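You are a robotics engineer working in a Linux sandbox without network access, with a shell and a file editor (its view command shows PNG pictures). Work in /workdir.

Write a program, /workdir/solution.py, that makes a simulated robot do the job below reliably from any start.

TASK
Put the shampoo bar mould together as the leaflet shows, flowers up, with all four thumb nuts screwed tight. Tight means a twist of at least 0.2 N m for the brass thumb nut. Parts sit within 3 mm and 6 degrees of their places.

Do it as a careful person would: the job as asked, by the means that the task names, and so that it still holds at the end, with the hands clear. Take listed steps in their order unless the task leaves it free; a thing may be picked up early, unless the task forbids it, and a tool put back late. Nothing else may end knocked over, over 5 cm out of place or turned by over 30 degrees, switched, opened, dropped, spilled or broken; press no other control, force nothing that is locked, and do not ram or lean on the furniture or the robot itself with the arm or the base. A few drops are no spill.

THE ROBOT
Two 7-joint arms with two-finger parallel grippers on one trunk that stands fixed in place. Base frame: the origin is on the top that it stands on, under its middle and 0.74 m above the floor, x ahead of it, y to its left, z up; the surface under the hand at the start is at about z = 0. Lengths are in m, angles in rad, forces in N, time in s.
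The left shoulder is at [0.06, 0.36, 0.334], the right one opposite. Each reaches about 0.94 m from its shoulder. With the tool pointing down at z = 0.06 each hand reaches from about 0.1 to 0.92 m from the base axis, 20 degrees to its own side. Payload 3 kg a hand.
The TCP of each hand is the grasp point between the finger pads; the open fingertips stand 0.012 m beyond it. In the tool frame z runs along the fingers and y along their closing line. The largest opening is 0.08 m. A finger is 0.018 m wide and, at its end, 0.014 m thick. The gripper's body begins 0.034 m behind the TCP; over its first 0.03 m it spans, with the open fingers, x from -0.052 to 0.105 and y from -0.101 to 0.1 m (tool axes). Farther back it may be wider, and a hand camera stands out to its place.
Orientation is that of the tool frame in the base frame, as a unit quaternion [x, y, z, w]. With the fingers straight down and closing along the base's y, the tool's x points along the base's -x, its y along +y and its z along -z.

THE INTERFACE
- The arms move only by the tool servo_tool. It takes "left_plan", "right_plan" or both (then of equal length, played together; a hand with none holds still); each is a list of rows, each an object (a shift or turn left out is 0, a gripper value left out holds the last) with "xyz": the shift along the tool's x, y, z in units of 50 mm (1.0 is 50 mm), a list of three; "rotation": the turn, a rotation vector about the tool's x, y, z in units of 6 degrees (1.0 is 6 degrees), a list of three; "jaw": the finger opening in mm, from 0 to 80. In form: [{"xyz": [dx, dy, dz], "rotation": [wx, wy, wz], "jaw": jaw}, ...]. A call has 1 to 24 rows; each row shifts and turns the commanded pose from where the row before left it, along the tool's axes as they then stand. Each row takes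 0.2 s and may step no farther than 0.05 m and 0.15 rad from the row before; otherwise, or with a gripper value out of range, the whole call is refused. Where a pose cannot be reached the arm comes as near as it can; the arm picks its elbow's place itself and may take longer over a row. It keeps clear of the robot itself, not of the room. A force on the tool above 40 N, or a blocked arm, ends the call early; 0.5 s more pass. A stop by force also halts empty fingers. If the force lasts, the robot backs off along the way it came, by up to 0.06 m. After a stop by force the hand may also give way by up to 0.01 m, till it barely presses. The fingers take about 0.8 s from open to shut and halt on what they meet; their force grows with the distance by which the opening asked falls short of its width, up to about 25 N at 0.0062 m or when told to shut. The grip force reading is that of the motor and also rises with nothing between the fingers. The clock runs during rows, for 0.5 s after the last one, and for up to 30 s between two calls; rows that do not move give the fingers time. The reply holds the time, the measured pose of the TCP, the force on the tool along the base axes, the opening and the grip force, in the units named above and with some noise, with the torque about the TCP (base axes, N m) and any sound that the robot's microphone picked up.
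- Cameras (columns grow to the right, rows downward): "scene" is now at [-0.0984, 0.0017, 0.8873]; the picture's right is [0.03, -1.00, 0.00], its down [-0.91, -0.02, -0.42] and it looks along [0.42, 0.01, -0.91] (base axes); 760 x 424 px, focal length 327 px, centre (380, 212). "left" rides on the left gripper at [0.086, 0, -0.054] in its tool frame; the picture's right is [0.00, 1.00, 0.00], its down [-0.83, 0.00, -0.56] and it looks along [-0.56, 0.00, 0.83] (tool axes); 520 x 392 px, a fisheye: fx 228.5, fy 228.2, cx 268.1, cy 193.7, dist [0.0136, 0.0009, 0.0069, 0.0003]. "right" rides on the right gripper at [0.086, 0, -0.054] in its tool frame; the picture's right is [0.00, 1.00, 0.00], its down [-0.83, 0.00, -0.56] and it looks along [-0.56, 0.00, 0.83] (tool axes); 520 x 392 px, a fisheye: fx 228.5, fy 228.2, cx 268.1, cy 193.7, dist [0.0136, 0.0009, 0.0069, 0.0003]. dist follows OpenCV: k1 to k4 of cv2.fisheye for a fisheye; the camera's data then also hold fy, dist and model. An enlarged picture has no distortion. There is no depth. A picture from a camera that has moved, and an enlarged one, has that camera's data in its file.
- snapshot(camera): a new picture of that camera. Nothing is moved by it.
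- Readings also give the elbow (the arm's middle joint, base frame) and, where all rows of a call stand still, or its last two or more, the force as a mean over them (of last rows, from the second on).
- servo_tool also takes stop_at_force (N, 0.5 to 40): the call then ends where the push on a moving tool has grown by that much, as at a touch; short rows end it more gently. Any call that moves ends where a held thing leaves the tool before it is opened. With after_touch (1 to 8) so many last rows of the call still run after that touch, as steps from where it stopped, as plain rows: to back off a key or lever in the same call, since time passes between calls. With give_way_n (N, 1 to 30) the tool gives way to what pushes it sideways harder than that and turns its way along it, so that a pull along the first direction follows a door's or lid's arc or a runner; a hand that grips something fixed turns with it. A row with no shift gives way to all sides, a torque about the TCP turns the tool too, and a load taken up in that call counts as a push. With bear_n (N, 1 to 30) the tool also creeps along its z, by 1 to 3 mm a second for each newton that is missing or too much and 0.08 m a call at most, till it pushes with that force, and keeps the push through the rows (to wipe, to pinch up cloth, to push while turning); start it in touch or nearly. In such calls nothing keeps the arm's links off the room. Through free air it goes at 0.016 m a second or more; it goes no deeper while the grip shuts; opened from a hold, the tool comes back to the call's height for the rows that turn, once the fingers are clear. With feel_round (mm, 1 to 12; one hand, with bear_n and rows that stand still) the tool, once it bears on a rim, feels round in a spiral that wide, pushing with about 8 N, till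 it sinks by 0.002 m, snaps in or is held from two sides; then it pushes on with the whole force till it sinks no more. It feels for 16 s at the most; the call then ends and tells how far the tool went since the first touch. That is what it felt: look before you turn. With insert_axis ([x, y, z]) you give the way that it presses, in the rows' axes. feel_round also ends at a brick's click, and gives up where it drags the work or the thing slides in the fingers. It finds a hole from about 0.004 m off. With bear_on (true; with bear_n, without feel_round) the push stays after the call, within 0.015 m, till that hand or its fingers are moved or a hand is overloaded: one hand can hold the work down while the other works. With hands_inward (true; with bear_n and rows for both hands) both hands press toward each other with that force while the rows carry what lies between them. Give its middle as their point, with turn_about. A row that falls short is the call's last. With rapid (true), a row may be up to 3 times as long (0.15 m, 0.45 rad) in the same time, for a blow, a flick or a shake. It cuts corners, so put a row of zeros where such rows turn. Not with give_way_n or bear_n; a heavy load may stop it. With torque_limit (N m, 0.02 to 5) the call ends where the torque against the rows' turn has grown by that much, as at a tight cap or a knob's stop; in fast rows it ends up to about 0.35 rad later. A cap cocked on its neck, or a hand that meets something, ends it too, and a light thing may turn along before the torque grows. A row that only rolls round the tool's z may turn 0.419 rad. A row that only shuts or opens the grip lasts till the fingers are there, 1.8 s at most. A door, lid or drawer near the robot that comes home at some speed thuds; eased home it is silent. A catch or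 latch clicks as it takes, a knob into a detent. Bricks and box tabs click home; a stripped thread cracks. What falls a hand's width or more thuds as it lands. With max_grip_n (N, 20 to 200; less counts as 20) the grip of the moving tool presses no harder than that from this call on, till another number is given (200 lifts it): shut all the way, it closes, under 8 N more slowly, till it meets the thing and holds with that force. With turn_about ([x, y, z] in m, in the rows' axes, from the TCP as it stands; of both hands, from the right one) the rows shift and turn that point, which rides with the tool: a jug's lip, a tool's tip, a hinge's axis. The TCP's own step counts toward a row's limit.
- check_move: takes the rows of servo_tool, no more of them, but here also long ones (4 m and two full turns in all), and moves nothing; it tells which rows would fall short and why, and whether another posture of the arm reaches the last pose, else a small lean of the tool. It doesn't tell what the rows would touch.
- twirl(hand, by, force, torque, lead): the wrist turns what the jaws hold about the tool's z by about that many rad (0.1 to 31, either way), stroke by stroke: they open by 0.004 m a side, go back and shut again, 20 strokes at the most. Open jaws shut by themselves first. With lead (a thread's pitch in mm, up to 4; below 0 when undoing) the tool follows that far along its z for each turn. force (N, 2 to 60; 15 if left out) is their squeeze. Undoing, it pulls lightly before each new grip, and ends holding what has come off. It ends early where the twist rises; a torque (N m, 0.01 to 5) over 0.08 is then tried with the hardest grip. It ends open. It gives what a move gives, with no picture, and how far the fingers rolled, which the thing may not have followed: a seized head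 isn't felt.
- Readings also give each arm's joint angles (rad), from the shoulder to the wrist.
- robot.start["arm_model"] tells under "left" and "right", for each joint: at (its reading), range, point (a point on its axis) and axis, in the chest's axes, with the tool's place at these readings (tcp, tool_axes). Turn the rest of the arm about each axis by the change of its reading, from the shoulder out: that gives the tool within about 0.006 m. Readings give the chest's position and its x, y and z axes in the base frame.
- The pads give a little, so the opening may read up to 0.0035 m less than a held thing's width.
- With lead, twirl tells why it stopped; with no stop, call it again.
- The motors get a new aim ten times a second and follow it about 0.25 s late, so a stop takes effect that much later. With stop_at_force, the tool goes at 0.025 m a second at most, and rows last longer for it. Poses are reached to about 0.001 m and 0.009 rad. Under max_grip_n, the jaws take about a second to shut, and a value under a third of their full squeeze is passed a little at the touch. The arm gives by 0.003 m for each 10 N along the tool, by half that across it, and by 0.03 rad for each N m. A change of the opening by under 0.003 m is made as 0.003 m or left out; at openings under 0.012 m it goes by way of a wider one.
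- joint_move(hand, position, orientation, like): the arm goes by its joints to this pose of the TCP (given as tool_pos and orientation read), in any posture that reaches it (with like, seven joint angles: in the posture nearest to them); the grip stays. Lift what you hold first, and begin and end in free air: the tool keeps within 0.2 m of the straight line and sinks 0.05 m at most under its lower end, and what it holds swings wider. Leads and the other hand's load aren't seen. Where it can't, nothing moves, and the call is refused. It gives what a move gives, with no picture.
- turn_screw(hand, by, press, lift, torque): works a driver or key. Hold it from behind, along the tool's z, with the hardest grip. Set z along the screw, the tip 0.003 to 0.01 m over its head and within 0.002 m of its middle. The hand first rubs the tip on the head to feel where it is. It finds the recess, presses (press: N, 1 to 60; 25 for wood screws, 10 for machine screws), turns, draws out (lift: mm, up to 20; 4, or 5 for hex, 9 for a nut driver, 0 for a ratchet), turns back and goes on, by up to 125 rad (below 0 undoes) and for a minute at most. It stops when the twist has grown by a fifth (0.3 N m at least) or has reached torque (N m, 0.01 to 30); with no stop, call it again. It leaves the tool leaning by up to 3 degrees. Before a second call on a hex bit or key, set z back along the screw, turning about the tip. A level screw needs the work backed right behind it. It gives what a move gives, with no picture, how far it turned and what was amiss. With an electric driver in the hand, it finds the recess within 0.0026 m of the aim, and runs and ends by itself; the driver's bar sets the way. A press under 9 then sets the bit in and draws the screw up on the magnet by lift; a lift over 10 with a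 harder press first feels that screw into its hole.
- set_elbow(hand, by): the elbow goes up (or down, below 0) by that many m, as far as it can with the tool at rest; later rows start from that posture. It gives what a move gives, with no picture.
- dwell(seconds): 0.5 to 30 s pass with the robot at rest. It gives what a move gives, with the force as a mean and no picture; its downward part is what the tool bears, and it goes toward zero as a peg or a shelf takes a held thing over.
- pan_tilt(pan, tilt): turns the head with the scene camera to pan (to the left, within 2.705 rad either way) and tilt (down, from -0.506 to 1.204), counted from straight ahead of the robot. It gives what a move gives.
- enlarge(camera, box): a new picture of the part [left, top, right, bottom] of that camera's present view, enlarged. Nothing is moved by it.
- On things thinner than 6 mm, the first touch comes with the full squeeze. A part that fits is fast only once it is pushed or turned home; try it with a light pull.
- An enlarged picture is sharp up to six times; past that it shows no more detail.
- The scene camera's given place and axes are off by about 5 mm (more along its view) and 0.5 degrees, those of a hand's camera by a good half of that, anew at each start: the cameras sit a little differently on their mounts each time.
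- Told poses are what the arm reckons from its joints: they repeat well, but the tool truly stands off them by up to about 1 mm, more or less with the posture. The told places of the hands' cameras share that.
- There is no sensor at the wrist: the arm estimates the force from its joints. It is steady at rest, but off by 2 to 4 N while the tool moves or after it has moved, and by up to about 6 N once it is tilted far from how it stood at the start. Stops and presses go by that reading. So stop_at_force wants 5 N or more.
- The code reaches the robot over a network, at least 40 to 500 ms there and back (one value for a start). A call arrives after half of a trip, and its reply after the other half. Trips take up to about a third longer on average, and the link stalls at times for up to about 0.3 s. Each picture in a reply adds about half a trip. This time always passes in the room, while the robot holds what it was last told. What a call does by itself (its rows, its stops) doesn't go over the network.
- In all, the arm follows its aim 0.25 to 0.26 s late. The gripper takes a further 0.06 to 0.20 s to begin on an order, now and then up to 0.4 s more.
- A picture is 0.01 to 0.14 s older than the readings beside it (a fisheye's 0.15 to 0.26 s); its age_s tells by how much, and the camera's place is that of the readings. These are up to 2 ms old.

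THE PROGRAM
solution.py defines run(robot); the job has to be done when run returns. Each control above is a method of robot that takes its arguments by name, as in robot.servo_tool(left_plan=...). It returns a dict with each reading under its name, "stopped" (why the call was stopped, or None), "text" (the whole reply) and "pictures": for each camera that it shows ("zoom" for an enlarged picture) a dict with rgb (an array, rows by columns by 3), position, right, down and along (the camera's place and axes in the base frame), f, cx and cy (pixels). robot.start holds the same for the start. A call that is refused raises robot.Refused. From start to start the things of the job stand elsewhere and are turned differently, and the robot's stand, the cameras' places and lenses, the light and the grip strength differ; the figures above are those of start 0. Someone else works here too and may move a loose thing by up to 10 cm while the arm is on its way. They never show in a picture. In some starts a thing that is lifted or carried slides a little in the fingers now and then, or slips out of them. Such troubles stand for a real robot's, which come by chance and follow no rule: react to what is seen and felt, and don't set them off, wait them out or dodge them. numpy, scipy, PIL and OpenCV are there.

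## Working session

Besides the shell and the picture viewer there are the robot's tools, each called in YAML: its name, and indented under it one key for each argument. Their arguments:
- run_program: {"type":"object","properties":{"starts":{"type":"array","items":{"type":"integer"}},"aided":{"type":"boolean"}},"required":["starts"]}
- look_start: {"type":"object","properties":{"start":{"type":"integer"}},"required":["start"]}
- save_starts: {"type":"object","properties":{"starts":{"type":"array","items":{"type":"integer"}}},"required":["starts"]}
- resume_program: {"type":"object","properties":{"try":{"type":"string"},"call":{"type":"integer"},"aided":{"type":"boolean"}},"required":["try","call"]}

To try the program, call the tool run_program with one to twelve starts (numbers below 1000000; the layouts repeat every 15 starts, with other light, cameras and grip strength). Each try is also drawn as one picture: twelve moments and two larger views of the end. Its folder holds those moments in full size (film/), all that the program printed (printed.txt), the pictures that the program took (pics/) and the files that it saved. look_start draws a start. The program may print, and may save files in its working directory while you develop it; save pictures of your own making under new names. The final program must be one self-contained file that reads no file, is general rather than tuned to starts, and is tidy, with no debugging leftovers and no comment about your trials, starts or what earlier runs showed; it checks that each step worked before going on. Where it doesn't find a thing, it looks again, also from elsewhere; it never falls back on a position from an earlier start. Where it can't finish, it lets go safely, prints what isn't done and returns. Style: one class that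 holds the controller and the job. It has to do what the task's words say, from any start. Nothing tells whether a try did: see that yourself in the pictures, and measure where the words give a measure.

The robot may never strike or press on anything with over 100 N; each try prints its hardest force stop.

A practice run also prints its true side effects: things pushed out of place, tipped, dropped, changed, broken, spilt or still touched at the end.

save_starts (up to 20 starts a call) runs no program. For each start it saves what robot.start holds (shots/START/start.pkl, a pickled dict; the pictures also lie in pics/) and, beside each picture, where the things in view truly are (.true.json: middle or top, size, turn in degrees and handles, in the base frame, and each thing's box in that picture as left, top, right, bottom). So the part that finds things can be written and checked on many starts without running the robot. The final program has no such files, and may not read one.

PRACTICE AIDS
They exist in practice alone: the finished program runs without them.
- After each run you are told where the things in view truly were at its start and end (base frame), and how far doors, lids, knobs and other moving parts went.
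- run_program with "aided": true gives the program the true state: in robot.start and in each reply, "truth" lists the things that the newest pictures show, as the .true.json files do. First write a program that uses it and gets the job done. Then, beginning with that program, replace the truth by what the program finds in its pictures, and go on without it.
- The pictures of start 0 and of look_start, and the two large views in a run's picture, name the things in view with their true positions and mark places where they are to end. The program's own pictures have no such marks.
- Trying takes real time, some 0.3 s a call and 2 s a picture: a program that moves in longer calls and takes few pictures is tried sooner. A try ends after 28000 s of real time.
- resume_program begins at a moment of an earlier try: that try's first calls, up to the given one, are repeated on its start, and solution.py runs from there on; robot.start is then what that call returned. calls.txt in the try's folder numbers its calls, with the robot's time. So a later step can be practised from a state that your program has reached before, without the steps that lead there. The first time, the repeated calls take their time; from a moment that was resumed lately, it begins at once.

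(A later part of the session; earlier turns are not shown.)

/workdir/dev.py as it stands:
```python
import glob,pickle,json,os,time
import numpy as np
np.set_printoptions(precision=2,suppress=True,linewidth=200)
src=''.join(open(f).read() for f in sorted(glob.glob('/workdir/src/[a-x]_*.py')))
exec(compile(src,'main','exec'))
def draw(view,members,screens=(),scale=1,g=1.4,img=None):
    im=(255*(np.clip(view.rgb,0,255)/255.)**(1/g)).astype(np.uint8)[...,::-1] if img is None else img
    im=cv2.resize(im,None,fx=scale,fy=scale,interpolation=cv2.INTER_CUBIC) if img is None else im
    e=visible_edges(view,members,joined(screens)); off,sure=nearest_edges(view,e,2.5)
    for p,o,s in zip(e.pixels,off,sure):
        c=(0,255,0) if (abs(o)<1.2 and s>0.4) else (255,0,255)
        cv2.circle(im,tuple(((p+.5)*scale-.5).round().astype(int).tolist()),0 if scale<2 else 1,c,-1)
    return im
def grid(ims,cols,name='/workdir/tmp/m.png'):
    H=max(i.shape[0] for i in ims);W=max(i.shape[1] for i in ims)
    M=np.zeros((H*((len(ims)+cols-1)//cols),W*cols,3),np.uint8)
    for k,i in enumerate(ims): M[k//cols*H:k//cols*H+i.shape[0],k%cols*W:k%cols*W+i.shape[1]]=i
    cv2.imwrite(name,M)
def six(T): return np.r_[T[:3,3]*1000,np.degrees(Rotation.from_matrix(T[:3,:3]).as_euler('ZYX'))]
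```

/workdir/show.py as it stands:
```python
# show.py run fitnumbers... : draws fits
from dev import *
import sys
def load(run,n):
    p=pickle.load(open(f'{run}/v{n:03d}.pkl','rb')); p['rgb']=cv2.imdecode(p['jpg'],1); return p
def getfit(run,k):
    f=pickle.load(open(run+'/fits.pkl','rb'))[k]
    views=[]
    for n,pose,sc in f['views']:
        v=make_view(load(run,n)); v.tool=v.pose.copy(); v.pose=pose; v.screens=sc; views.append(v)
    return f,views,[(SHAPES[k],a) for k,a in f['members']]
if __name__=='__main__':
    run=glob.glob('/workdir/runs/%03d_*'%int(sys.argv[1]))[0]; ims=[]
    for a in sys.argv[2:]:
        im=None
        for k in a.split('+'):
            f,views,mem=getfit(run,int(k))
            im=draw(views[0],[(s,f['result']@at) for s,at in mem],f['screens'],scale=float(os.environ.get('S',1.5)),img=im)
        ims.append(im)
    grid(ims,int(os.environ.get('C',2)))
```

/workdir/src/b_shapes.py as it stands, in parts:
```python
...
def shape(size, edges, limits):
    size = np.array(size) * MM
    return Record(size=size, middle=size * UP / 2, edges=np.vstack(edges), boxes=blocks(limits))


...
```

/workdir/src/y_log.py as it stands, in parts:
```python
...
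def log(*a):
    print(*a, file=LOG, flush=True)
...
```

```bash
cd /workdir; cat > t5.py <<'E'
# changes of loose things between views, and big corrections of held fits
import pickle,glob,re,sys,numpy as np
for run in sorted(glob.glob('runs/%s_*'%sys.argv[1])):
    print('==',run)
    for l in open(run+'/log.txt'):
        m=re.match(r'\s+fit#(\d+) v\[(\d+)\] (.+?) \[(.*?)\] d \[(.*?)\] sup (\S+) n (\S+) truth-est \[(.*?)\] yaw (\S+) tilt (\S+)',l)
        if not m or m[3]=='base': continue
        d=np.array(m[5].split(),float); e=np.array(m[8].split(),float)
        if np.abs(d[:3]).max()>2 or np.abs(d[3:]).max()>2 or np.abs(e).max()>2: print(l.strip()[:170])
E
python t5.py 013 | grep -v "thumb nut.*sup 0.[4-9].*tilt 0" | head -90
```

```text
== runs/013_start0
fit#59 v[35] long wall [297.6  46.2 171.4 166.6   1.8   0. ] d [ 3.9 -0.  -2.  -0.   1.8  0.3] sup 0.67 n 123 truth-est [-3.9  0.6 -2.6] yaw 0.4 tilt 1
fit#61 v[36] long wall [289.3  49.5  78.9 166.6  -1.5   0.2] d [-4.4 -0.2  2.  -0.1 -1.5 -0.2] sup 0.64 n 127 truth-est [-0.9 -0.4 -0. ] yaw 0.4 tilt 1
fit#114 v[65] clamp bar [ 209.8  127.5   79.6 -103.5    4.3    0.2] d [ 0.5 -0.  -0.6  0.   4.3  0. ] sup 0.82 n 135 truth-est [ 0.3 -0.1 -0.6] yaw 0.5 tilt 4
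== runs/013_start1
fit#56 v[34] long wall [226.7 103.6 170.9  96.3   0.5   0.5] d [ 2.  -0.3 -1.1 -0.2  0.8  0.2] sup 0.70 n 117 truth-est [-0.9  2.1 -2. ] yaw 0.7 tilt 0
fit#58 v[35] long wall [226.9 108.1  79.1  96.4  -0.9   0.1] d [-2.1 -0.1  1.1 -0.  -1.  -0.2] sup 0.71 n 117 truth-est [-1.   0.3 -0.3] yaw -0.4 tilt 1
== runs/013_start13
fit#71 v[42] long divider [312.6 120.2  29.5 -26.5   0.1   0.2] d [-0.9  0.3  2.4  0.2 -0.  -0. ] sup 0.93 n 164 truth-est [ 2.4 -1.2 -1.4] yaw -0.5 tilt 0
fit#92 v[54] clamp bar [ 224.1  165.9  187.  -116.2   -1.5    0.2] d [-1.1 -0.2  2.9  0.1 -1.4 -0.2] sup 0.85 n 123 truth-est [-0.2 -1.1  1. ] yaw 0.2 tilt 1
fit#99 v[58] clamp bar [ 297.8 -153.3    7.7  -88.3   -0.1   -0.8] d [-10.2  -3.3  -0.3  -0.1   0.8   1.7] sup 0.82 n 273 truth-est [-20.8 -32.7   0.3] yaw 7.3 tilt 0
== runs/013_start16
== runs/013_start2
fit#83 v[48] short divider [282.2 136.8  83.1 179.8   0.1   0.3] d [ 0.1 -0.5 -2.8  0.3 -0.1  0.1] sup 0.96 n 148 truth-est [-0.2  0.1 -1.6] yaw 0.2 tilt 1
fit#87 v[50] short divider [283.2 136.4  82.6 179.6   0.6  -0.4] d [-0.2 -0.1 -1.5  0.  -0.6  0.1] sup 0.92 n 149 truth-est [ 0.   0.7 -3.1] yaw 0.4 tilt 1
fit#89 v[51] short divider [283.2 136.6  43.1 179.8   0.3  -0.3] d [-0.2  0.1  0.1 -0.1 -0.2 -0.2] sup 0.95 n 91 truth-est [-0.1  0.5 -3.6] yaw 0.2 tilt 2
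fit#91 v[52] short divider [283.2 137.1  82.  179.7   0.6  -0.3] d [-0.2 -0.1 -0.5  0.  -0.4  0.2] sup 0.94 n 150 truth-est [ 0.   0.9 -3.5] yaw 0.3 tilt 2
fit#93 v[53] short divider [283.7 136.8  43.4 179.7   1.3  -0.2] d [-0.4  0.   0.1  0.  -0.7 -0. ] sup 0.96 n 136 truth-est [-0.3  1.2 -3.9] yaw 0.3 tilt 1
fit#95 v[54] short divider [283.3 136.6  81.2 179.6   0.   -0.3] d [-0.1 -0.  -0.2  0.  -0.1  0. ] sup 0.95 n 149 truth-est [-0.3  0.5 -3.7] yaw 0.4 tilt 3
fit#97 v[55] short divider [283.7 137.5  44.2 179.8   0.1  -0.4] d [-0.1  0.1  1.   0.  -0.1 -0.2] sup 0.95 n 92 truth-est [-0.7  0.6 -3.7] yaw 0.2 tilt 2
fit#98 v[56] short divider [ 379.8 -100.1   47.2   45.2    0.6    0. ] d [-0.3 -0.1  1.  -0.1 -0.5  0.1] sup 0.91 n 99 truth-est [ 1.1 -1.1 -2.7] yaw -0.2 tilt 2
fit#103 v[59] short divider [282.9 137.6  84.4 180.   -0.1   0.2] d [ 0.1 -0.6 -3.4  0.4  0.   0. ] sup 0.91 n 158 truth-est [ 0.   0.4 -1.9] yaw 0.0 tilt 0
fit#105 v[60] short divider [283.1 137.3  82.3 180.    0.5   0.2] d [-0.2 -0.  -0.8  0.  -0.6  0. ] sup 0.94 n 157 truth-est [ 0.   0.6 -2.8] yaw 0.0 tilt 0
fit#107 v[61] short divider [283.6 137.   41.4 180.    0.9  -0.2] d [-0.2  0.1  0.  -0.1 -1.   0. ] sup 0.86 n 141 truth-est [ 0.7  1.  -2.9] yaw 0.0 tilt 0
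fit#109 v[62] short divider [282.3 136.9  81.6 179.9   0.3   0.1] d [-0.1 -0.1 -0.7  0.  -0.3  0. ] sup 0.95 n 157 truth-est [-0.2  1.1 -4.1] yaw 0.1 tilt 1
fit#111 v[63] short divider [283.3 136.8  42.5 179.9   1.1   0. ] d [-0.6  0.1  0.5 -0.  -0.8  0. ] sup 0.96 n 141 truth-est [ 0.1  1.2 -4. ] yaw 0.1 tilt 1
fit#113 v[64] short divider [281.5 136.6  81.9 179.9  -0.2  -0.1] d [ 0.2 -0.1 -0.3  0.1  0.3 -0. ] sup 0.95 n 157 truth-est [ 0.4  1.4 -3.4] yaw 0.1 tilt 2
fit#115 v[65] short divider [283.4 136.9  42.6 179.9   0.9  -0.2] d [-0.4  0.   0.4 -0.  -0.6  0. ] sup 0.96 n 146 truth-est [-0.1  1.2 -3.1] yaw 0.1 tilt 1
fit#117 v[66] short divider [282.8 136.7  81.9 179.9   0.2  -0.1] d [ 0.1 -0.1 -0.3  0.   0.2  0. ] sup 0.95 n 156 truth-est [ 0.3  1.4 -4.4] yaw 0.1 tilt 2
fit#119 v[67] short divider [283.4 136.9  42.8 179.9   0.5  -0.1] d [-0.3  0.   0.4 -0.  -0.4 -0. ] sup 0.96 n 148 truth-est [-0.3  1.1 -3.3] yaw 0.1 tilt 1
fit#120 v[68] short divider [ 379.4 -100.4   46.7   45.1    0.9    0.1] d [-0.5 -0.   1.4 -0.1 -0.8  0. ] sup 0.95 n 157 truth-est [ 0.4 -0.7 -2.2] yaw -0.1 tilt 2
fit#125 v[71] short divider [282.8 138.   82.9 179.9  -0.1   0.1] d [ 0.2 -0.4 -2.9  0.2  0.2 -0. ] sup 0.96 n 159 truth-est [ 0.1  0.9 -2.4] yaw 0.1 tilt 1
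fit#127 v[72] short divider [284.3 137.4  41.8 179.7   0.4  -0.2] d [-0.3 -0.  -0.4  0.  -0.4 -0. ] sup 0.95 n 117 truth-est [-0.2  0.6 -3.3] yaw 0.3 tilt 0
fit#129 v[73] short divider [283.3 138.3  81.6 179.7   0.5  -0.3] d [-0.   0.  -0.3 -0.  -0.1  0. ] sup 0.95 n 158 truth-est [ 0.8  0.8 -3.1] yaw 0.3 tilt 0
fit#131 v[74] short divider [284.7 137.4  42.3 179.7   0.8  -0.3] d [-0.6  0.1  0.2 -0.1 -0.8  0. ] sup 0.96 n 144 truth-est [-0.4  0.7 -3.8] yaw 0.3 tilt 1
fit#133 v[75] short divider [283.7 137.3  81.8 179.7   0.   -0.1] d [ 0.3 -0.1 -0.5  0.1  0.3 -0. ] sup 0.95 n 158 truth-est [ 0.3  0.7 -4.3] yaw 0.3 tilt 1
fit#135 v[76] short divider [284.  137.4  42.5 179.7   0.4  -0.1] d [-0.3  0.1  0.6 -0.1 -0.3  0. ] sup 0.94 n 144 truth-est [ 0.1  0.7 -3. ] yaw 0.3 tilt 1
fit#137 v[77] short divider [283.4 138.1  81.5 179.8   0.2  -0.1] d [ 0.2 -0.  -0.3  0.   0.1  0. ] sup 0.94 n 158 truth-est [-0.3  0.9 -4. ] yaw 0.2 tilt 1
fit#139 v[78] short divider [284.3 137.7  43.  179.7   0.5  -0.1] d [-0.2  0.   0.  -0.  -0.2  0. ] sup 0.96 n 144 truth-est [-0.1  0.4 -3.5] yaw 0.3 tilt 1
fit#140 v[79] short divider [ 380.  -100.3   47.2   45.2    1.    -0.2] d [-0.5 -0.   1.2 -0.  -1.1 -0. ] sup 0.94 n 157 truth-est [ 0.8 -0.9 -2.7] yaw 0.8 tilt 2
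fit#145 v[82] short divider [282.  137.   83.6 179.9  -0.2   0.4] d [ 0.6 -0.5 -3.2  0.3  0.4 -0. ] sup 0.95 n 158 truth-est [ 1.   0.9 -2.1] yaw 0.1 tilt 1
fit#147 v[83] short divider [283.4 137.6  80.9 179.8   0.7  -0.3] d [-0.4 -0.  -0.7  0.  -0.6  0. ] sup 0.95 n 157 truth-est [-0.2  0.5 -3.4] yaw 0.2 tilt 0
fit#149 v[84] short divider [282.9 136.9  41.6 179.9   1.3  -0.2] d [-0.1  0.  -0.2 -0.  -1.  -0. ] sup 0.85 n 144 truth-est [ 0.5  1.2 -3.1] yaw 0.1 tilt 0
fit#151 v[85] short divider [282.5 137.3  80.8 179.8   0.3   0.1] d [-0.2 -0.1 -0.2  0.  -0.1  0.1] sup 0.94 n 157 truth-est [ 0.6  0.7 -3.3] yaw 0.2 tilt 1
fit#153 v[86] short divider [283.1 137.   42.4 179.9   0.4   0.1] d [-0.1  0.   0.3  0.  -0.  -0.1] sup 0.88 n 142 truth-est [ 0.   0.9 -3.9] yaw 0.1 tilt 1
fit#155 v[87] short divider [281.5 137.2  80.7 179.8   0.1  -0.1] d [ 0. -0. -0. -0.  0.  0.] sup 0.93 n 157 truth-est [ 0.6  0.8 -3.2] yaw 0.2 tilt 1
fit#157 v[88] short divider [282.8 137.3  42.2 179.8   0.7  -0.1] d [-0.5  0.   0.4  0.  -0.6  0. ] sup 0.92 n 144 truth-est [-0.6  0.7 -3.7] yaw 0.2 tilt 1
fit#159 v[89] short divider [281.2 137.4  81.5 179.8   0.1   0. ] d [ 0.1 -0.  -0.3 -0.   0.1  0. ] sup 0.93 n 157 truth-est [-0.2  1.6 -4. ] yaw 0.2 tilt 1
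fit#161 v[90] short divider [283.1 137.   41.9 179.9   1.   -0.1] d [-0.3  0.   0.3  0.  -0.5 -0. ] sup 0.88 n 145 truth-est [ 0.2  1.  -3.4] yaw 0.1 tilt 1
fit#162 v[91] short divider [ 379.2 -100.8   47.2   45.     1.2    0.1] d [-0.6 -0.   1.2 -0.  -1.  -0. ] sup 0.94 n 157 truth-est [ 0.6 -0.4 -2.7] yaw -0.0 tilt 1
== runs/013_start3
fit#64 v[38] long divider [268.1 144.3 161.7 -48.2   2.1   0. ] d [ 2.2 -0.6 -1.3  0.1  2.1  0.2] sup 0.94 n 111 truth-est [ 1.4 -1.6 -1.6] yaw 0.2 tilt 2
fit#66 v[39] long divider [268.5 144.3  81.1 -48.2   0.6  -0.1] d [ 1.5 -0.3 -1.3  0.2  0.5  0. ] sup 0.93 n 114 truth-est [ 2.3 -2.1 -2. ] yaw 0.2 tilt 1
fit#68 v[40] long divider [273.9 138.8  46.7 -48.3  -6.2   0.1] d [-5.4  0.   3.9  0.1 -5.8 -0.1] sup 0.89 n 114 truth-est [ 2.8 -1.6 -1.5] yaw 0.3 tilt 11
fit#70 v[41] long divider [271.9 141.5  79.8 -48.4  -3.5  -0.1] d [-2.8  0.   0.6  0.  -3.6  0. ] sup 0.91 n 119 truth-est [ 2.  -0.5 -1.6] yaw 0.4 tilt 5
fit#76 v[44] long divider [269.5 144.2  30.2 -48.3  -0.4  -0.2] d [-0.6  0.9  2.5 -0.4 -0.2 -0.1] sup 0.95 n 263 truth-est [ 2.6 -1.3 -2.1] yaw 0.3 tilt 0
== runs/013_start5
== runs/013_start9
fit#17 v[12] flower plate [ 435.9 -154.8    8.1   -0.4    0.    -0.1] d [ 7.9 -6.8  0.1 -0.1  0.  -0.4] sup 0.25 n 253 truth-est [-2.9 63.8  0.1] yaw 25.4 tilt 0
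fit#46 v[29] long wall [ 231.1 -139.2   45.2  -89.4    1.4   -0.2] d [ 0.3 -0.7  2.5 -0.4 -1.2 -0.4] sup 0.81 n 109 truth-est [-0.2  0.8  0.7] yaw 0.4 tilt 1
fit#98 v[58] clamp bar [217.  112.8  92.  -88.9  -3.8  -0.2] d [-0.4 -0.   1.3 -0.  -3.7 -0.1] sup 0.94 n 140 truth-est [-0.1  0.8 -0. ] yaw -0.1 tilt 4
fit#102 v[60] clamp bar [217.  112.8  78.5 -89.1  -4.    0.1] d [-0.7 -0.   1.3 -0.  -3.9 -0.1] sup 0.95 n 146 truth-est [-0.   0.8  0.5] yaw 0.1 tilt 4
fit#106 v[62] clamp bar [217.1 112.7  78.6 -89.1  -4.1   0.3] d [-0.7  0.   1.5 -0.  -3.9  0.1] sup 0.94 n 141 truth-est [-0.1  0.9  0.4] yaw 0.1 tilt 4
fit#113 v[66] clamp bar [356.6 515.9   1.1  51.8   0.1  -0.1] d [ 0.6 -0.1  1.1 -0.1 -0.   0.8] sup 0.76 n 219 truth-est [-0.6  0.1  5.9] yaw -0.8 tilt 6
fit#115 v[67] clamp bar [416.8 115.6 199.4 -89.1   4.6  -0.4] d [-0.5  0.  -6.   0.   4.6  0.1] sup 0.83 n 129 truth-est [0.2 1.9 0.7] yaw 0.1 tilt 5
fit#152 v[93] thumb nut [230.7 -60.   47.8  -0.1  -1.2  -1.1] d [-0.8  0.  -0.4 -0.  -1.7 -0. ] sup 0.77 n 56 truth-est [-0.5  0.9  2.2] yaw -1.9 tilt 2
```

```bash
cd /workdir; grep -n "TAKE flower" runs/013_start1/log.txt runs/013_start13/log.txt runs/013_start9/log.txt | cut -c1-120; sed -n 358,400p runs/013_start13/log.txt | cut -c1-170
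```

```text
runs/013_start1/log.txt:20:TAKE flower plate [428. -70.   8.   0.   0.   0.] right grip [ 0.  0. 17.  0.  0.  0.] roll 0
runs/013_start1/log.txt:45:TAKE flower plate [ 428. -148.    8.    0.    0.    0.] left grip [  0.   0.  17. 180.   0.  
runs/013_start1/log.txt:60:TAKE flower plate [395. -56.   8.  57.   0.   0.] left grip [-14.   0.  17.   0.   0.   0.] r
runs/013_start13/log.txt:20:TAKE flower plate [428. -70.   8.   0.   0.   0.] left grip [  0.   0.  17. 180.   0.   0.] 
runs/013_start13/log.txt:46:TAKE flower plate [ 428. -148.    8.    0.    0.    0.] left grip [ 0.  0. 17.  0.  0.  0.] 
runs/013_start13/log.txt:61:TAKE flower plate [ 428. -148.    8.    0.    0.    0.] left grip [ 0.  0. 17.  0.  0.  0.] 
runs/013_start9/log.txt:20:TAKE flower plate [428. -70.   8.   0.   0.   0.] right grip [  0.   0.  17. 180.   0.   0.] 
runs/013_start9/log.txt:45:TAKE flower plate [ 428. -148.    8.    0.    0.    0.] left grip [ 0.  0. 17.  0.  0.  0.] r
runs/013_start9/log.txt:55:TAKE flower plate [436. -68.   8.  27.   0.   0.] left grip [  0.   0.  17. 180.   0.   0.] r
      | fingers rolled: 15.708 / strokes: 6
  282 578.9s twirl r [191.2  94.6 106.3 -20.7  -0.4   0.2] w 38.0 F [ 0.3  0.2 -0.4] T [-0.01, -0.13, 0.08] {'by': 31, 'force': 15, 'torque': 0.35, 'lead': 1} STOP the tw
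      | fingers rolled: 11.868 / strokes: 6 / stopped: the twist at the wrist rose to the torque asked for
  284 580.2s servo r [191.2  94.7 106.3 -20.7  -0.4   0.2] w 40.9 F [ 0.1  0.1 -0.6] T [0.0, -0.15, 0.06]  
  285 581.6s servo r [191.3  94.3 166.5 -20.7  -0.4   0.2] w 40.9 F [-0.4 -0.5 -2.4] T [0.1, -0.17, 0.08]  
    fit#116 v[71] base [314.2 119.2   8.1 -26.3   0.1   0. ] d [-0.2 -1.6 -0.1  0.1  0.1  0.2] sup 0.76 n 795 truth-est [-0.3 -0.2 35.2] yaw 0.3 tilt 0
FILL thumb nut filled 12 real 1592 s
TAKE thumb nut [ 233. -110.    8.  175.    0.    0.] left grip [ 0.   0.  14.5 60.   0.   0. ] roll 0 cost 0.5 open 40/40 drop 0.0
  287 586.3s servo r [191.3  94.7 210.5 -20.7  -0.4   0.3] w 40.9 F [ 0.1  0.3 -1.2] T [-0.06, -0.06, 0.08]  
  288 590.1s joint r [ 420.5 -410.6  593.8  -10.1    0.1    0.1] w 40.9 F [ 0.1  0.7 -1.6] T [-0.18, -0.06, 0.04]  
  289 593.0s joint l [ 232.8 -110.2  209.4 -124.9    0.2    0.2] w 33.7 F [0.1 0.5 1. ] T [-0.12, 0.02, -0.04]  
  290 594.6s servo l [ 232.8 -110.1   82.2 -124.9   -0.1    0.1] w 47.5 F [-0.3  0.9  1.6] T [-0.32, -0.07, -0.08]  
    fit#117 v[72] thumb nut [ 233.3 -109.9    8.1  175.    -0.1    0.1] d [ 0.3  0.1  0.1 -0.1  0.1  0. ] sup 0.43 n 67 truth-est [-0.3 -0.1 -0.1] yaw -0.0 tilt 0
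MISHAP the thumb nut isn't where it was [('brass thumb nut', [0.191, 0.095, 0.093], 126.0, 0), ('brass thumb nut', [0.233, -0.11, 0.015], 175.0, 0), ('brass thumb nut', [
FILL thumb nut filled 12 real 44 s
  292 595.9s servo l [ 233.  -109.5  209.5 -124.9   -0.     0.3] w 47.5 F [-0.1 -1.6  0.7] T [0.02, -0.18, -0.11]  
  293 598.6s joint l [419.9 410.1 594.4  10.1   0.1   0.1] w 47.5 F [-1.1  0.   1.7] T [-0.08, -0.17, -0.03]  
TAKE thumb nut [ 233. -110.    8.  175.    0.    0.] left grip [ 0.   0.  14.5 60.   0.   0. ] roll 0 cost 0.0 open 40/40 drop 0.0
  295 605.0s joint l [ 232.5 -110.3  209.7 -125.1   -0.1    0.1] w 47.5 F [-0.8 -0.6  0.8] T [-0.04, -0.09, -0.07]  
  296 606.5s servo l [ 232.5 -110.1   82.6 -125.1   -0.1    0.1] w 47.5 F [-0.1  0.6  1.3] T [-0.26, -0.08, 0.09]  
    fit#118 v[73] thumb nut [ 233.  -109.7    8.   175.    -0.1    0.1] d [-0.   0.3  0.  -0.1  0.2 -0. ] sup 0.52 n 67 truth-est [ 0.  -0.3 -0. ] yaw 0.0 tilt 0
  298 607.8s servo l [ 232.9 -109.8   47.2 -125.1   -0.1    0.1] w 39.6 F [1.2 1.4 2.2] T [-0.23, 0.03, 0.0]  
  299 609.6s servo l [ 232.8 -109.5   21.9 -125.1   -0.1    0.1] w 39.6 F [-0.1  0.8  0.1] T [-0.3, -0.02, 0.0] {'stop_at_force': 8} 
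  300 610.7s servo l [ 232.7 -109.4   22.  -125.1   -0.1    0.1] w 24.8 F [-0.2  1.   0.2] T [-0.3, -0.01, 0.01]  
  301 612.1s servo l [ 232.7 -109.8   37.  -125.    -0.1    0.1] w 24.8 F [-0.4  0.3 -0.5] T [-0.18, -0.04, -0.1] {'stop_at_force': 15} 
  302 613.0s servo l [ 233.3 -109.4   82.1 -125.    -0.1    0.1] w 24.8 F [ 0.7 -0.5 -0.2] T [-0.04, -0.06, -0.11]  
  303 614.2s servo l [ 232.4 -109.1  209.7 -125.1   -0.1    0.1] w 24.8 F [-1.3 -1.5 -0.1] T [0.04, -0.17, -0.1]  
  304 615.3s joint l [ 230.1  -59.7  209.9 -120.    -0.1    0.2] w 24.8 F [-0.8  1.1 -0.7] T [-0.28, -0.16, -0.12]  
  305 616.9s servo l [ 230.2  -59.8   62.8 -120.     0.1    0.1] w 24.8 F [0.1 0.4 0.5] T [-0.17, -0.16, -0.01]  
    fit#119 v[74] thumb nut [229.6 -60.3  47.9 179.9   0.5  -0.6] d [-0.7 -0.3  0.4 -0.   0.7 -0. ] sup 0.64 n 62 truth-est [0.5 0.4 1.1] yaw 0.1 tilt 0
  307 617.9s servo l [ 230.8  -59.    35.4 -120.    -0.6   -0.1] w 24.8 F [-1.2  0.5  1.9] T [-0.15, -0.22, 0.0]  
  308 619.3s servo l [ 230.6  -59.6   23.1 -120.    -0.6   -0.2] w 24.8 F [-0.1  0.5  1.7] T [-0.18, -0.07, 0.02] {'stop_at_force': 6} 
  309 620.5s servo l [ 230.6  -59.6   23.1 -120.    -0.6   -0.1] w 39.9 F [-0.1  0.6  2.1] T [-0.2, -0.06, 0.02]  
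  310 621.8s servo l [ 230.8  -59.1   82.9 -120.    -0.6   -0.1] w 39.9 F [ 0.1 -0.2 -1.2] T [-0.14, -0.07, -0.08]  
FILL thumb nut filled 12 real 107 s
TAKE thumb nut [230.  -60.    8.2 180.    0.    0. ] right grip [   0.     0.    14.5 -100.     0.     0. ] roll 0 cost 5.7 open 40/40 drop 0.0
  311 624.3s servo l [ 230.7  -59.1  209.8 -120.    -0.6   -0.1] w 39.9 F [-1.3  0.4 -0.8] T [-0.17, -0.36, -0.1]  
  312 627.8s joint l [420.  408.7 594.2  10.   -0.1  -0. ] w 39.9 F [ 1.2 -0.5 -0.1] T [-0.04, 0.1, 0.05]  
  313 630.5s joint r [230.1 -59.9 209.4  79.9   0.    0. ] w 40.9 F [ 0.6  0.1 -1.1] T [0.04, -0.02, 0.08]  
  314 632.0s servo r [230.1 -60.6  82.6  79.8  -0.1   0.1] w 47.9 F [-0.4 -2.3 -0.9] T [0.2, -0.18, 0.12]  
    fit#120 v[75] thumb nut [230.4 -60.2   8.  180.   -0.2   0. ] d [ 0.4 -0.2 -0.2 -0.   0.2 -0. ] sup 0.47 n 67 truth-est [ 0.6  0.2 -0. ] yaw 0.0 tilt 0
MISHAP the thumb nut isn't where it was [('brass thumb nut', [0.191, 0.095, 0.093], 126.0, 0), ('brass thumb nut', [0.231, -0.06, 0.015], 180.0, 0), ('brass thumb nut', [
FILL thumb nut filled 12 real 35 s
```

```bash
cd /workdir; grep -n "thumb nut\|twirl\|TAKE" runs/013_start0/log.txt | sed -n 12,60p | cut -c1-200; sed -n 270,300p runs/013_start0/calls.txt | cut -c1-150
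```

```text
334:TAKE clamp bar [ 310. -141.    8. -135.    0.    0.] left grip [ 2.5  0.  18.6  0.  12.   0. ] roll 0 cost 5.1 open 34/34 drop 0.0
359:TAKE thumb nut [269. -45.   8.  -5.   0.   0.] right grip [ 0.   0.  14.5 80.   0.   0. ] roll 0 cost 2.8 open 40/40 drop 0.0
364:    fit#125 v[72] thumb nut [269.4 -45.3   7.8  -5.   -0.   -0. ] d [ 0.4 -0.3 -0.2 -0.  -0.   0. ] sup 0.58 n 67 truth-est [-0.4  0.3  0.2] yaw -0.0 tilt 0
373:    fit#127 v[73] thumb nut [423.  155.1 194.4 -13.7   0.3  -0.4] d [-0.5 -0.5  0.8 -0.1  0.5  0. ] sup 0.72 n 62 truth-est [-0.1 -0.2  0.6] yaw -0.3 tilt 0
376:    fit#129 v[74] thumb nut [422.  155.2 104.8 -13.7   0.2  -0.2] d [-0.1 -0.   0.1 -0.   0.1  0. ] sup 0.71 n 62 truth-est [-1.  -0.2  1.2] yaw -0.3 tilt 0
379:  297 521.2s twirl r [421.9 154.8 104.  -74.2  -0.    0.3] w 39.4 F [-0.1 -0.4  0.2] T [0.12, 0.01, 0.01] {'by': 31, 'force': 15, 'torque': 0.35, 'lead': 1} 
381:  299 582.6s twirl r [421.9 155.3 102.2 -75.    0.1  -0.5] w 38.5 F [0.9 0.  0.4] T [0.14, 0.09, 0.05] {'by': 31, 'force': 15, 'torque': 0.35, 'lead': 1} 
383:  301 637.7s twirl r [422.3 154.3 100.6  94.9   0.1   0.3] w 38.3 F [-0.3 -1.9 -0.1] T [0.3, 0.02, 0.03] {'by': 31, 'force': 15, 'torque': 0.35, 'lead': 1} STOP the twist at the wrist rose to the 
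388:FILL thumb nut filled 12 real 1542 s
389:TAKE thumb nut [ 121. -136.    0.   20.    0.    0.] left grip [  0.    0.   14.5 -80.    0.    0. ] roll 0 cost 5.0 open 40/40 drop 0.0
394:    fit#131 v[79] thumb nut [ 121.5 -135.7   -0.2   20.     0.1    0.1] d [ 0.5  0.3 -0.2  0.   0.1  0. ] sup 0.58 n 67 truth-est [-0.5 -0.3  0.2] yaw -0.0 tilt 0
403:    fit#133 v[80] thumb nut [385.8   6.3 195.2 -13.7   0.3   0.2] d [-1.1 -0.3  0.1 -0.   0.3 -0. ] sup 0.68 n 63 truth-est [0.2 0.7 0.8] yaw -0.3 tilt 0
406:    fit#135 v[81] thumb nut [386.3   7.4 105.3 -13.7  -0.3   0. ] d [ 0.  -0.  -0.  -0.   0.1  0. ] sup 0.67 n 63 truth-est [-0.3  0.6  0.7] yaw -0.3 tilt 1
409:  323 733.4s twirl l [385.8   6.8 107.   86.    0.7   0.5] w 39.4 F [-0.1 -0.2 -1.8] T [0.11, 0.01, 0.33] {'by': 31, 'force': 15, 'torque': 0.35, 'lead': 1} 
411:  325 803.8s twirl l [384.2   5.8 104.4 140.3   0.1   0.9] w 38.3 F [-0.6  1.1 -1.6] T [-0.18, 0.0, -0.01] {'by': 31, 'force': 15, 'torque': 0.35, 'lead': 1} STOP it turns too hard, or the strokes
416:FILL thumb nut filled 13 real 1026 s
417:TAKE thumb nut [ 240. -320.    0.  108.    0.    0.] left grip [  0.    0.   14.5 140.    0.    0. ] roll 0 cost 5.1 open 40/40 drop 0.0
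420:MISHAP joint_move was refused: it found no way there; nothing moved [('brass thumb nut', [0.421, 0.153, 0.093], 169.0, 0), ('brass thumb nut', [0.384, 0.006, 0.094], 176.0, 0), ('brass thumb nut',
421:FILL thumb nut filled 13 real 10 s
423:TAKE thumb nut [ 240. -320.    0.  108.    0.    0.] left grip [  0.    0.   14.5 140.    0.    0. ] roll 0 cost 5.4 open 40/40 drop 0.0
425:MISHAP joint_move was refused: it found no way there; nothing moved [('brass thumb nut', [0.421, 0.153, 0.093], 169.0, 0), ('brass thumb nut', [0.384, 0.006, 0.094], 176.0, 0), ('brass thumb nut',
426:FILL thumb nut filled 13 real 6 s
427:TAKE thumb nut [ 240. -320.    0.  108.    0.    0.] left grip [  0.    0.   14.5 140.    0.    0. ] roll 0 cost 5.4 open 40/40 drop 0.0
429:MISHAP joint_move was refused: it found no way there; nothing moved [('brass thumb nut', [0.421, 0.153, 0.093], 169.0, 0), ('brass thumb nut', [0.384, 0.006, 0.094], 176.0, 0), ('brass thumb nut',
430:FILL thumb nut filled 13 real 7 s
431:TAKE thumb nut [ 240. -320.    0.  108.    0.    0.] left grip [  0.    0.   14.5 140.    0.    0. ] roll 0 cost 5.4 open 40/40 drop 0.0
433:MISHAP joint_move was refused: it found no way there; nothing moved [('brass thumb nut', [0.421, 0.153, 0.093], 169.0, 0), ('brass thumb nut', [0.384, 0.006, 0.094], 176.0, 0), ('brass thumb nut',
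434:FILL thumb nut filled 13 real 6 s
270 419.6 s joint_move
271 419.8 s snapshot
272 421.9 s servo_tool
273 422.2 s snapshot
274 423.5 s servo_tool
275 425.5 s servo_tool
276 425.7 s snapshot
277 427.9 s servo_tool
278 429.5 s servo_tool
279 429.8 s snapshot
280 432.7 s servo_tool
281 435.6 s joint_move
282 438.4 s joint_move
283 440.2 s servo_tool
284 440.5 s enlarge
285 442.2 s servo_tool
286 444.2 s servo_tool
287 445.4 s servo_tool
288 446.7 s servo_tool
289 447.9 s servo_tool
290 449.3 s servo_tool
291 451.7 s joint_move
292 451.9 s snapshot
293 454.0 s servo_tool
294 454.3 s snapshot
295 455.6 s servo_tool
296 458.1 s servo_tool
297 521.2 s twirl
298 521.5 s snapshot
299 582.6 s twirl
300 582.9 s snapshot
```

```bash
cd /workdir; cat > t6.py <<'E'
from show import *
ims=[]
for run,n in [('013_start13',72),('013_start13',75),('013_start13',74),('013_start13',70),('013_start0',73),('013_start13',71)]:
    p=load('runs/'+run,n); im=(255*(p['rgb']/255.)**(1/1.4)).astype(np.uint8)[...,::-1]
    if im.shape[0]<500:
        im=cv2.resize(im[100:360,138:398],(520,520),interpolation=cv2.INTER_CUBIC)
    ims.append(np.ascontiguousarray(im))
grid(ims,3)
E
python t6.py
```

```text
(no output)
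```

View /workdir/tmp/m.png

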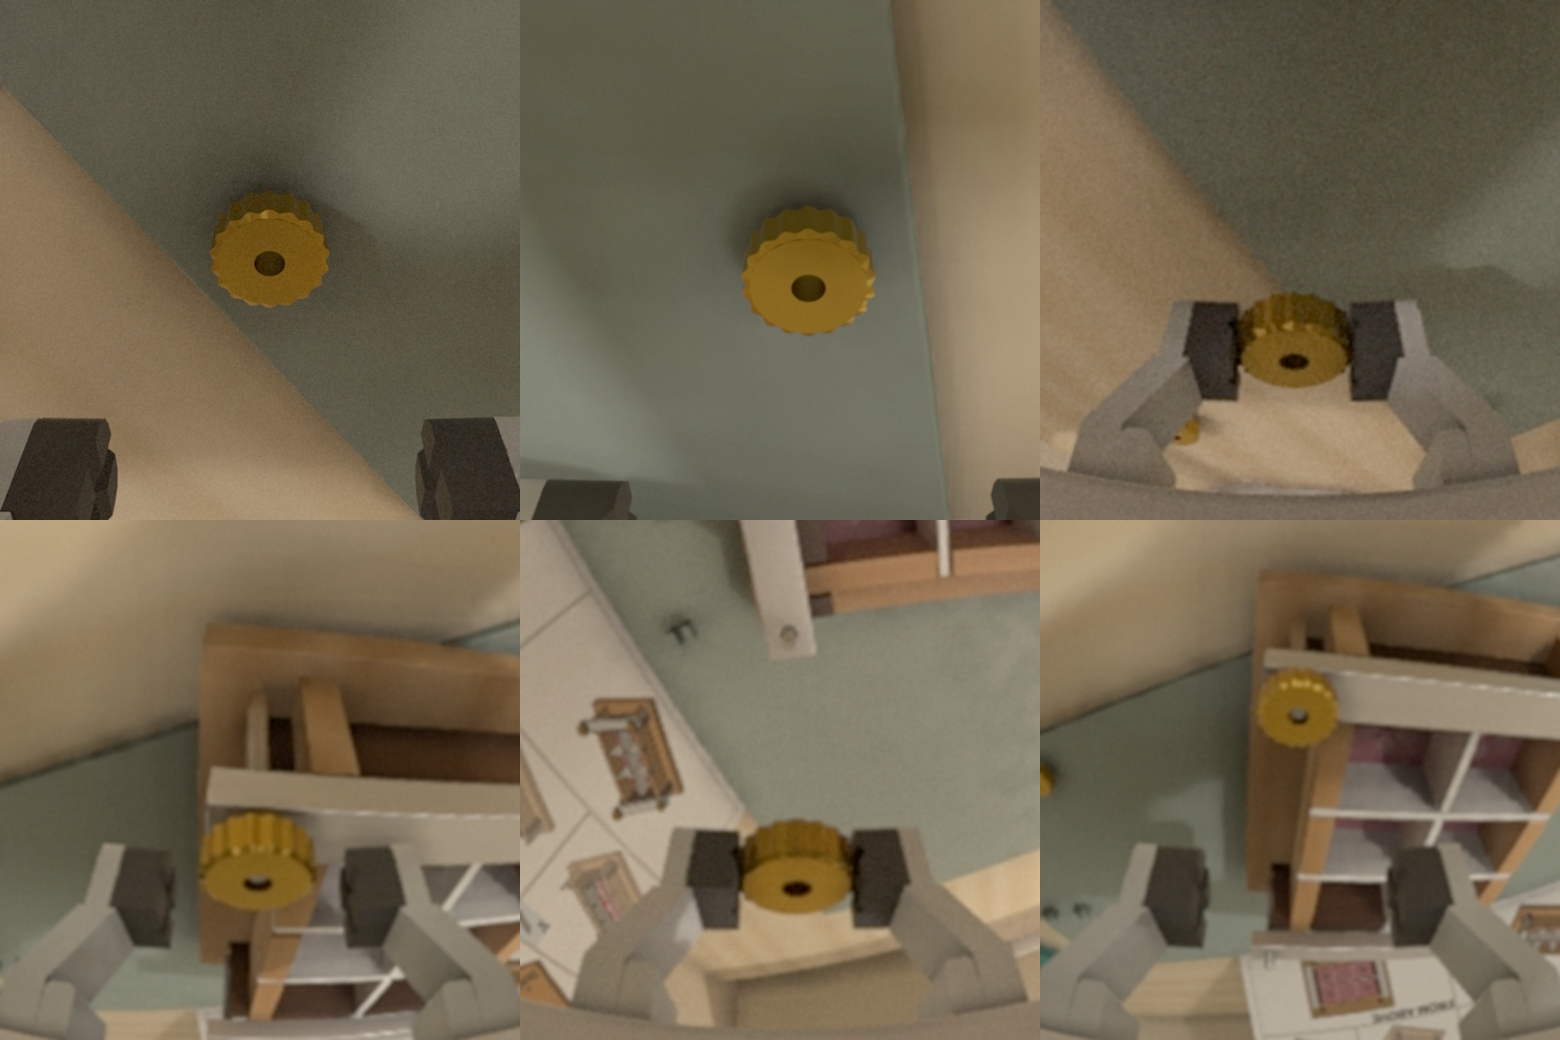

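```bash
cd /workdir; ls runs/013_start0/pics | grep scene.png | head -20; cat > t7.py <<'E'
import cv2,glob,numpy as np
ims=[]
for s in (0,1,2,3,5,9,13,16):
    f=sorted(glob.glob(f'runs/013_start{s}/pics/*_scene.png'))
    f=[x for x in f if '000_' not in x][0]
    ims.append(cv2.imread(f))
cv2.imwrite('tmp/m.png',np.vstack([np.hstack(ims[i:i+2]) for i in range(0,8,2)]))
E
python t7.py
```

```text
000_scene.png
003_scene.png
299_scene.png
379_scene.png
381_scene.png
383_scene.png
385_scene.png
```

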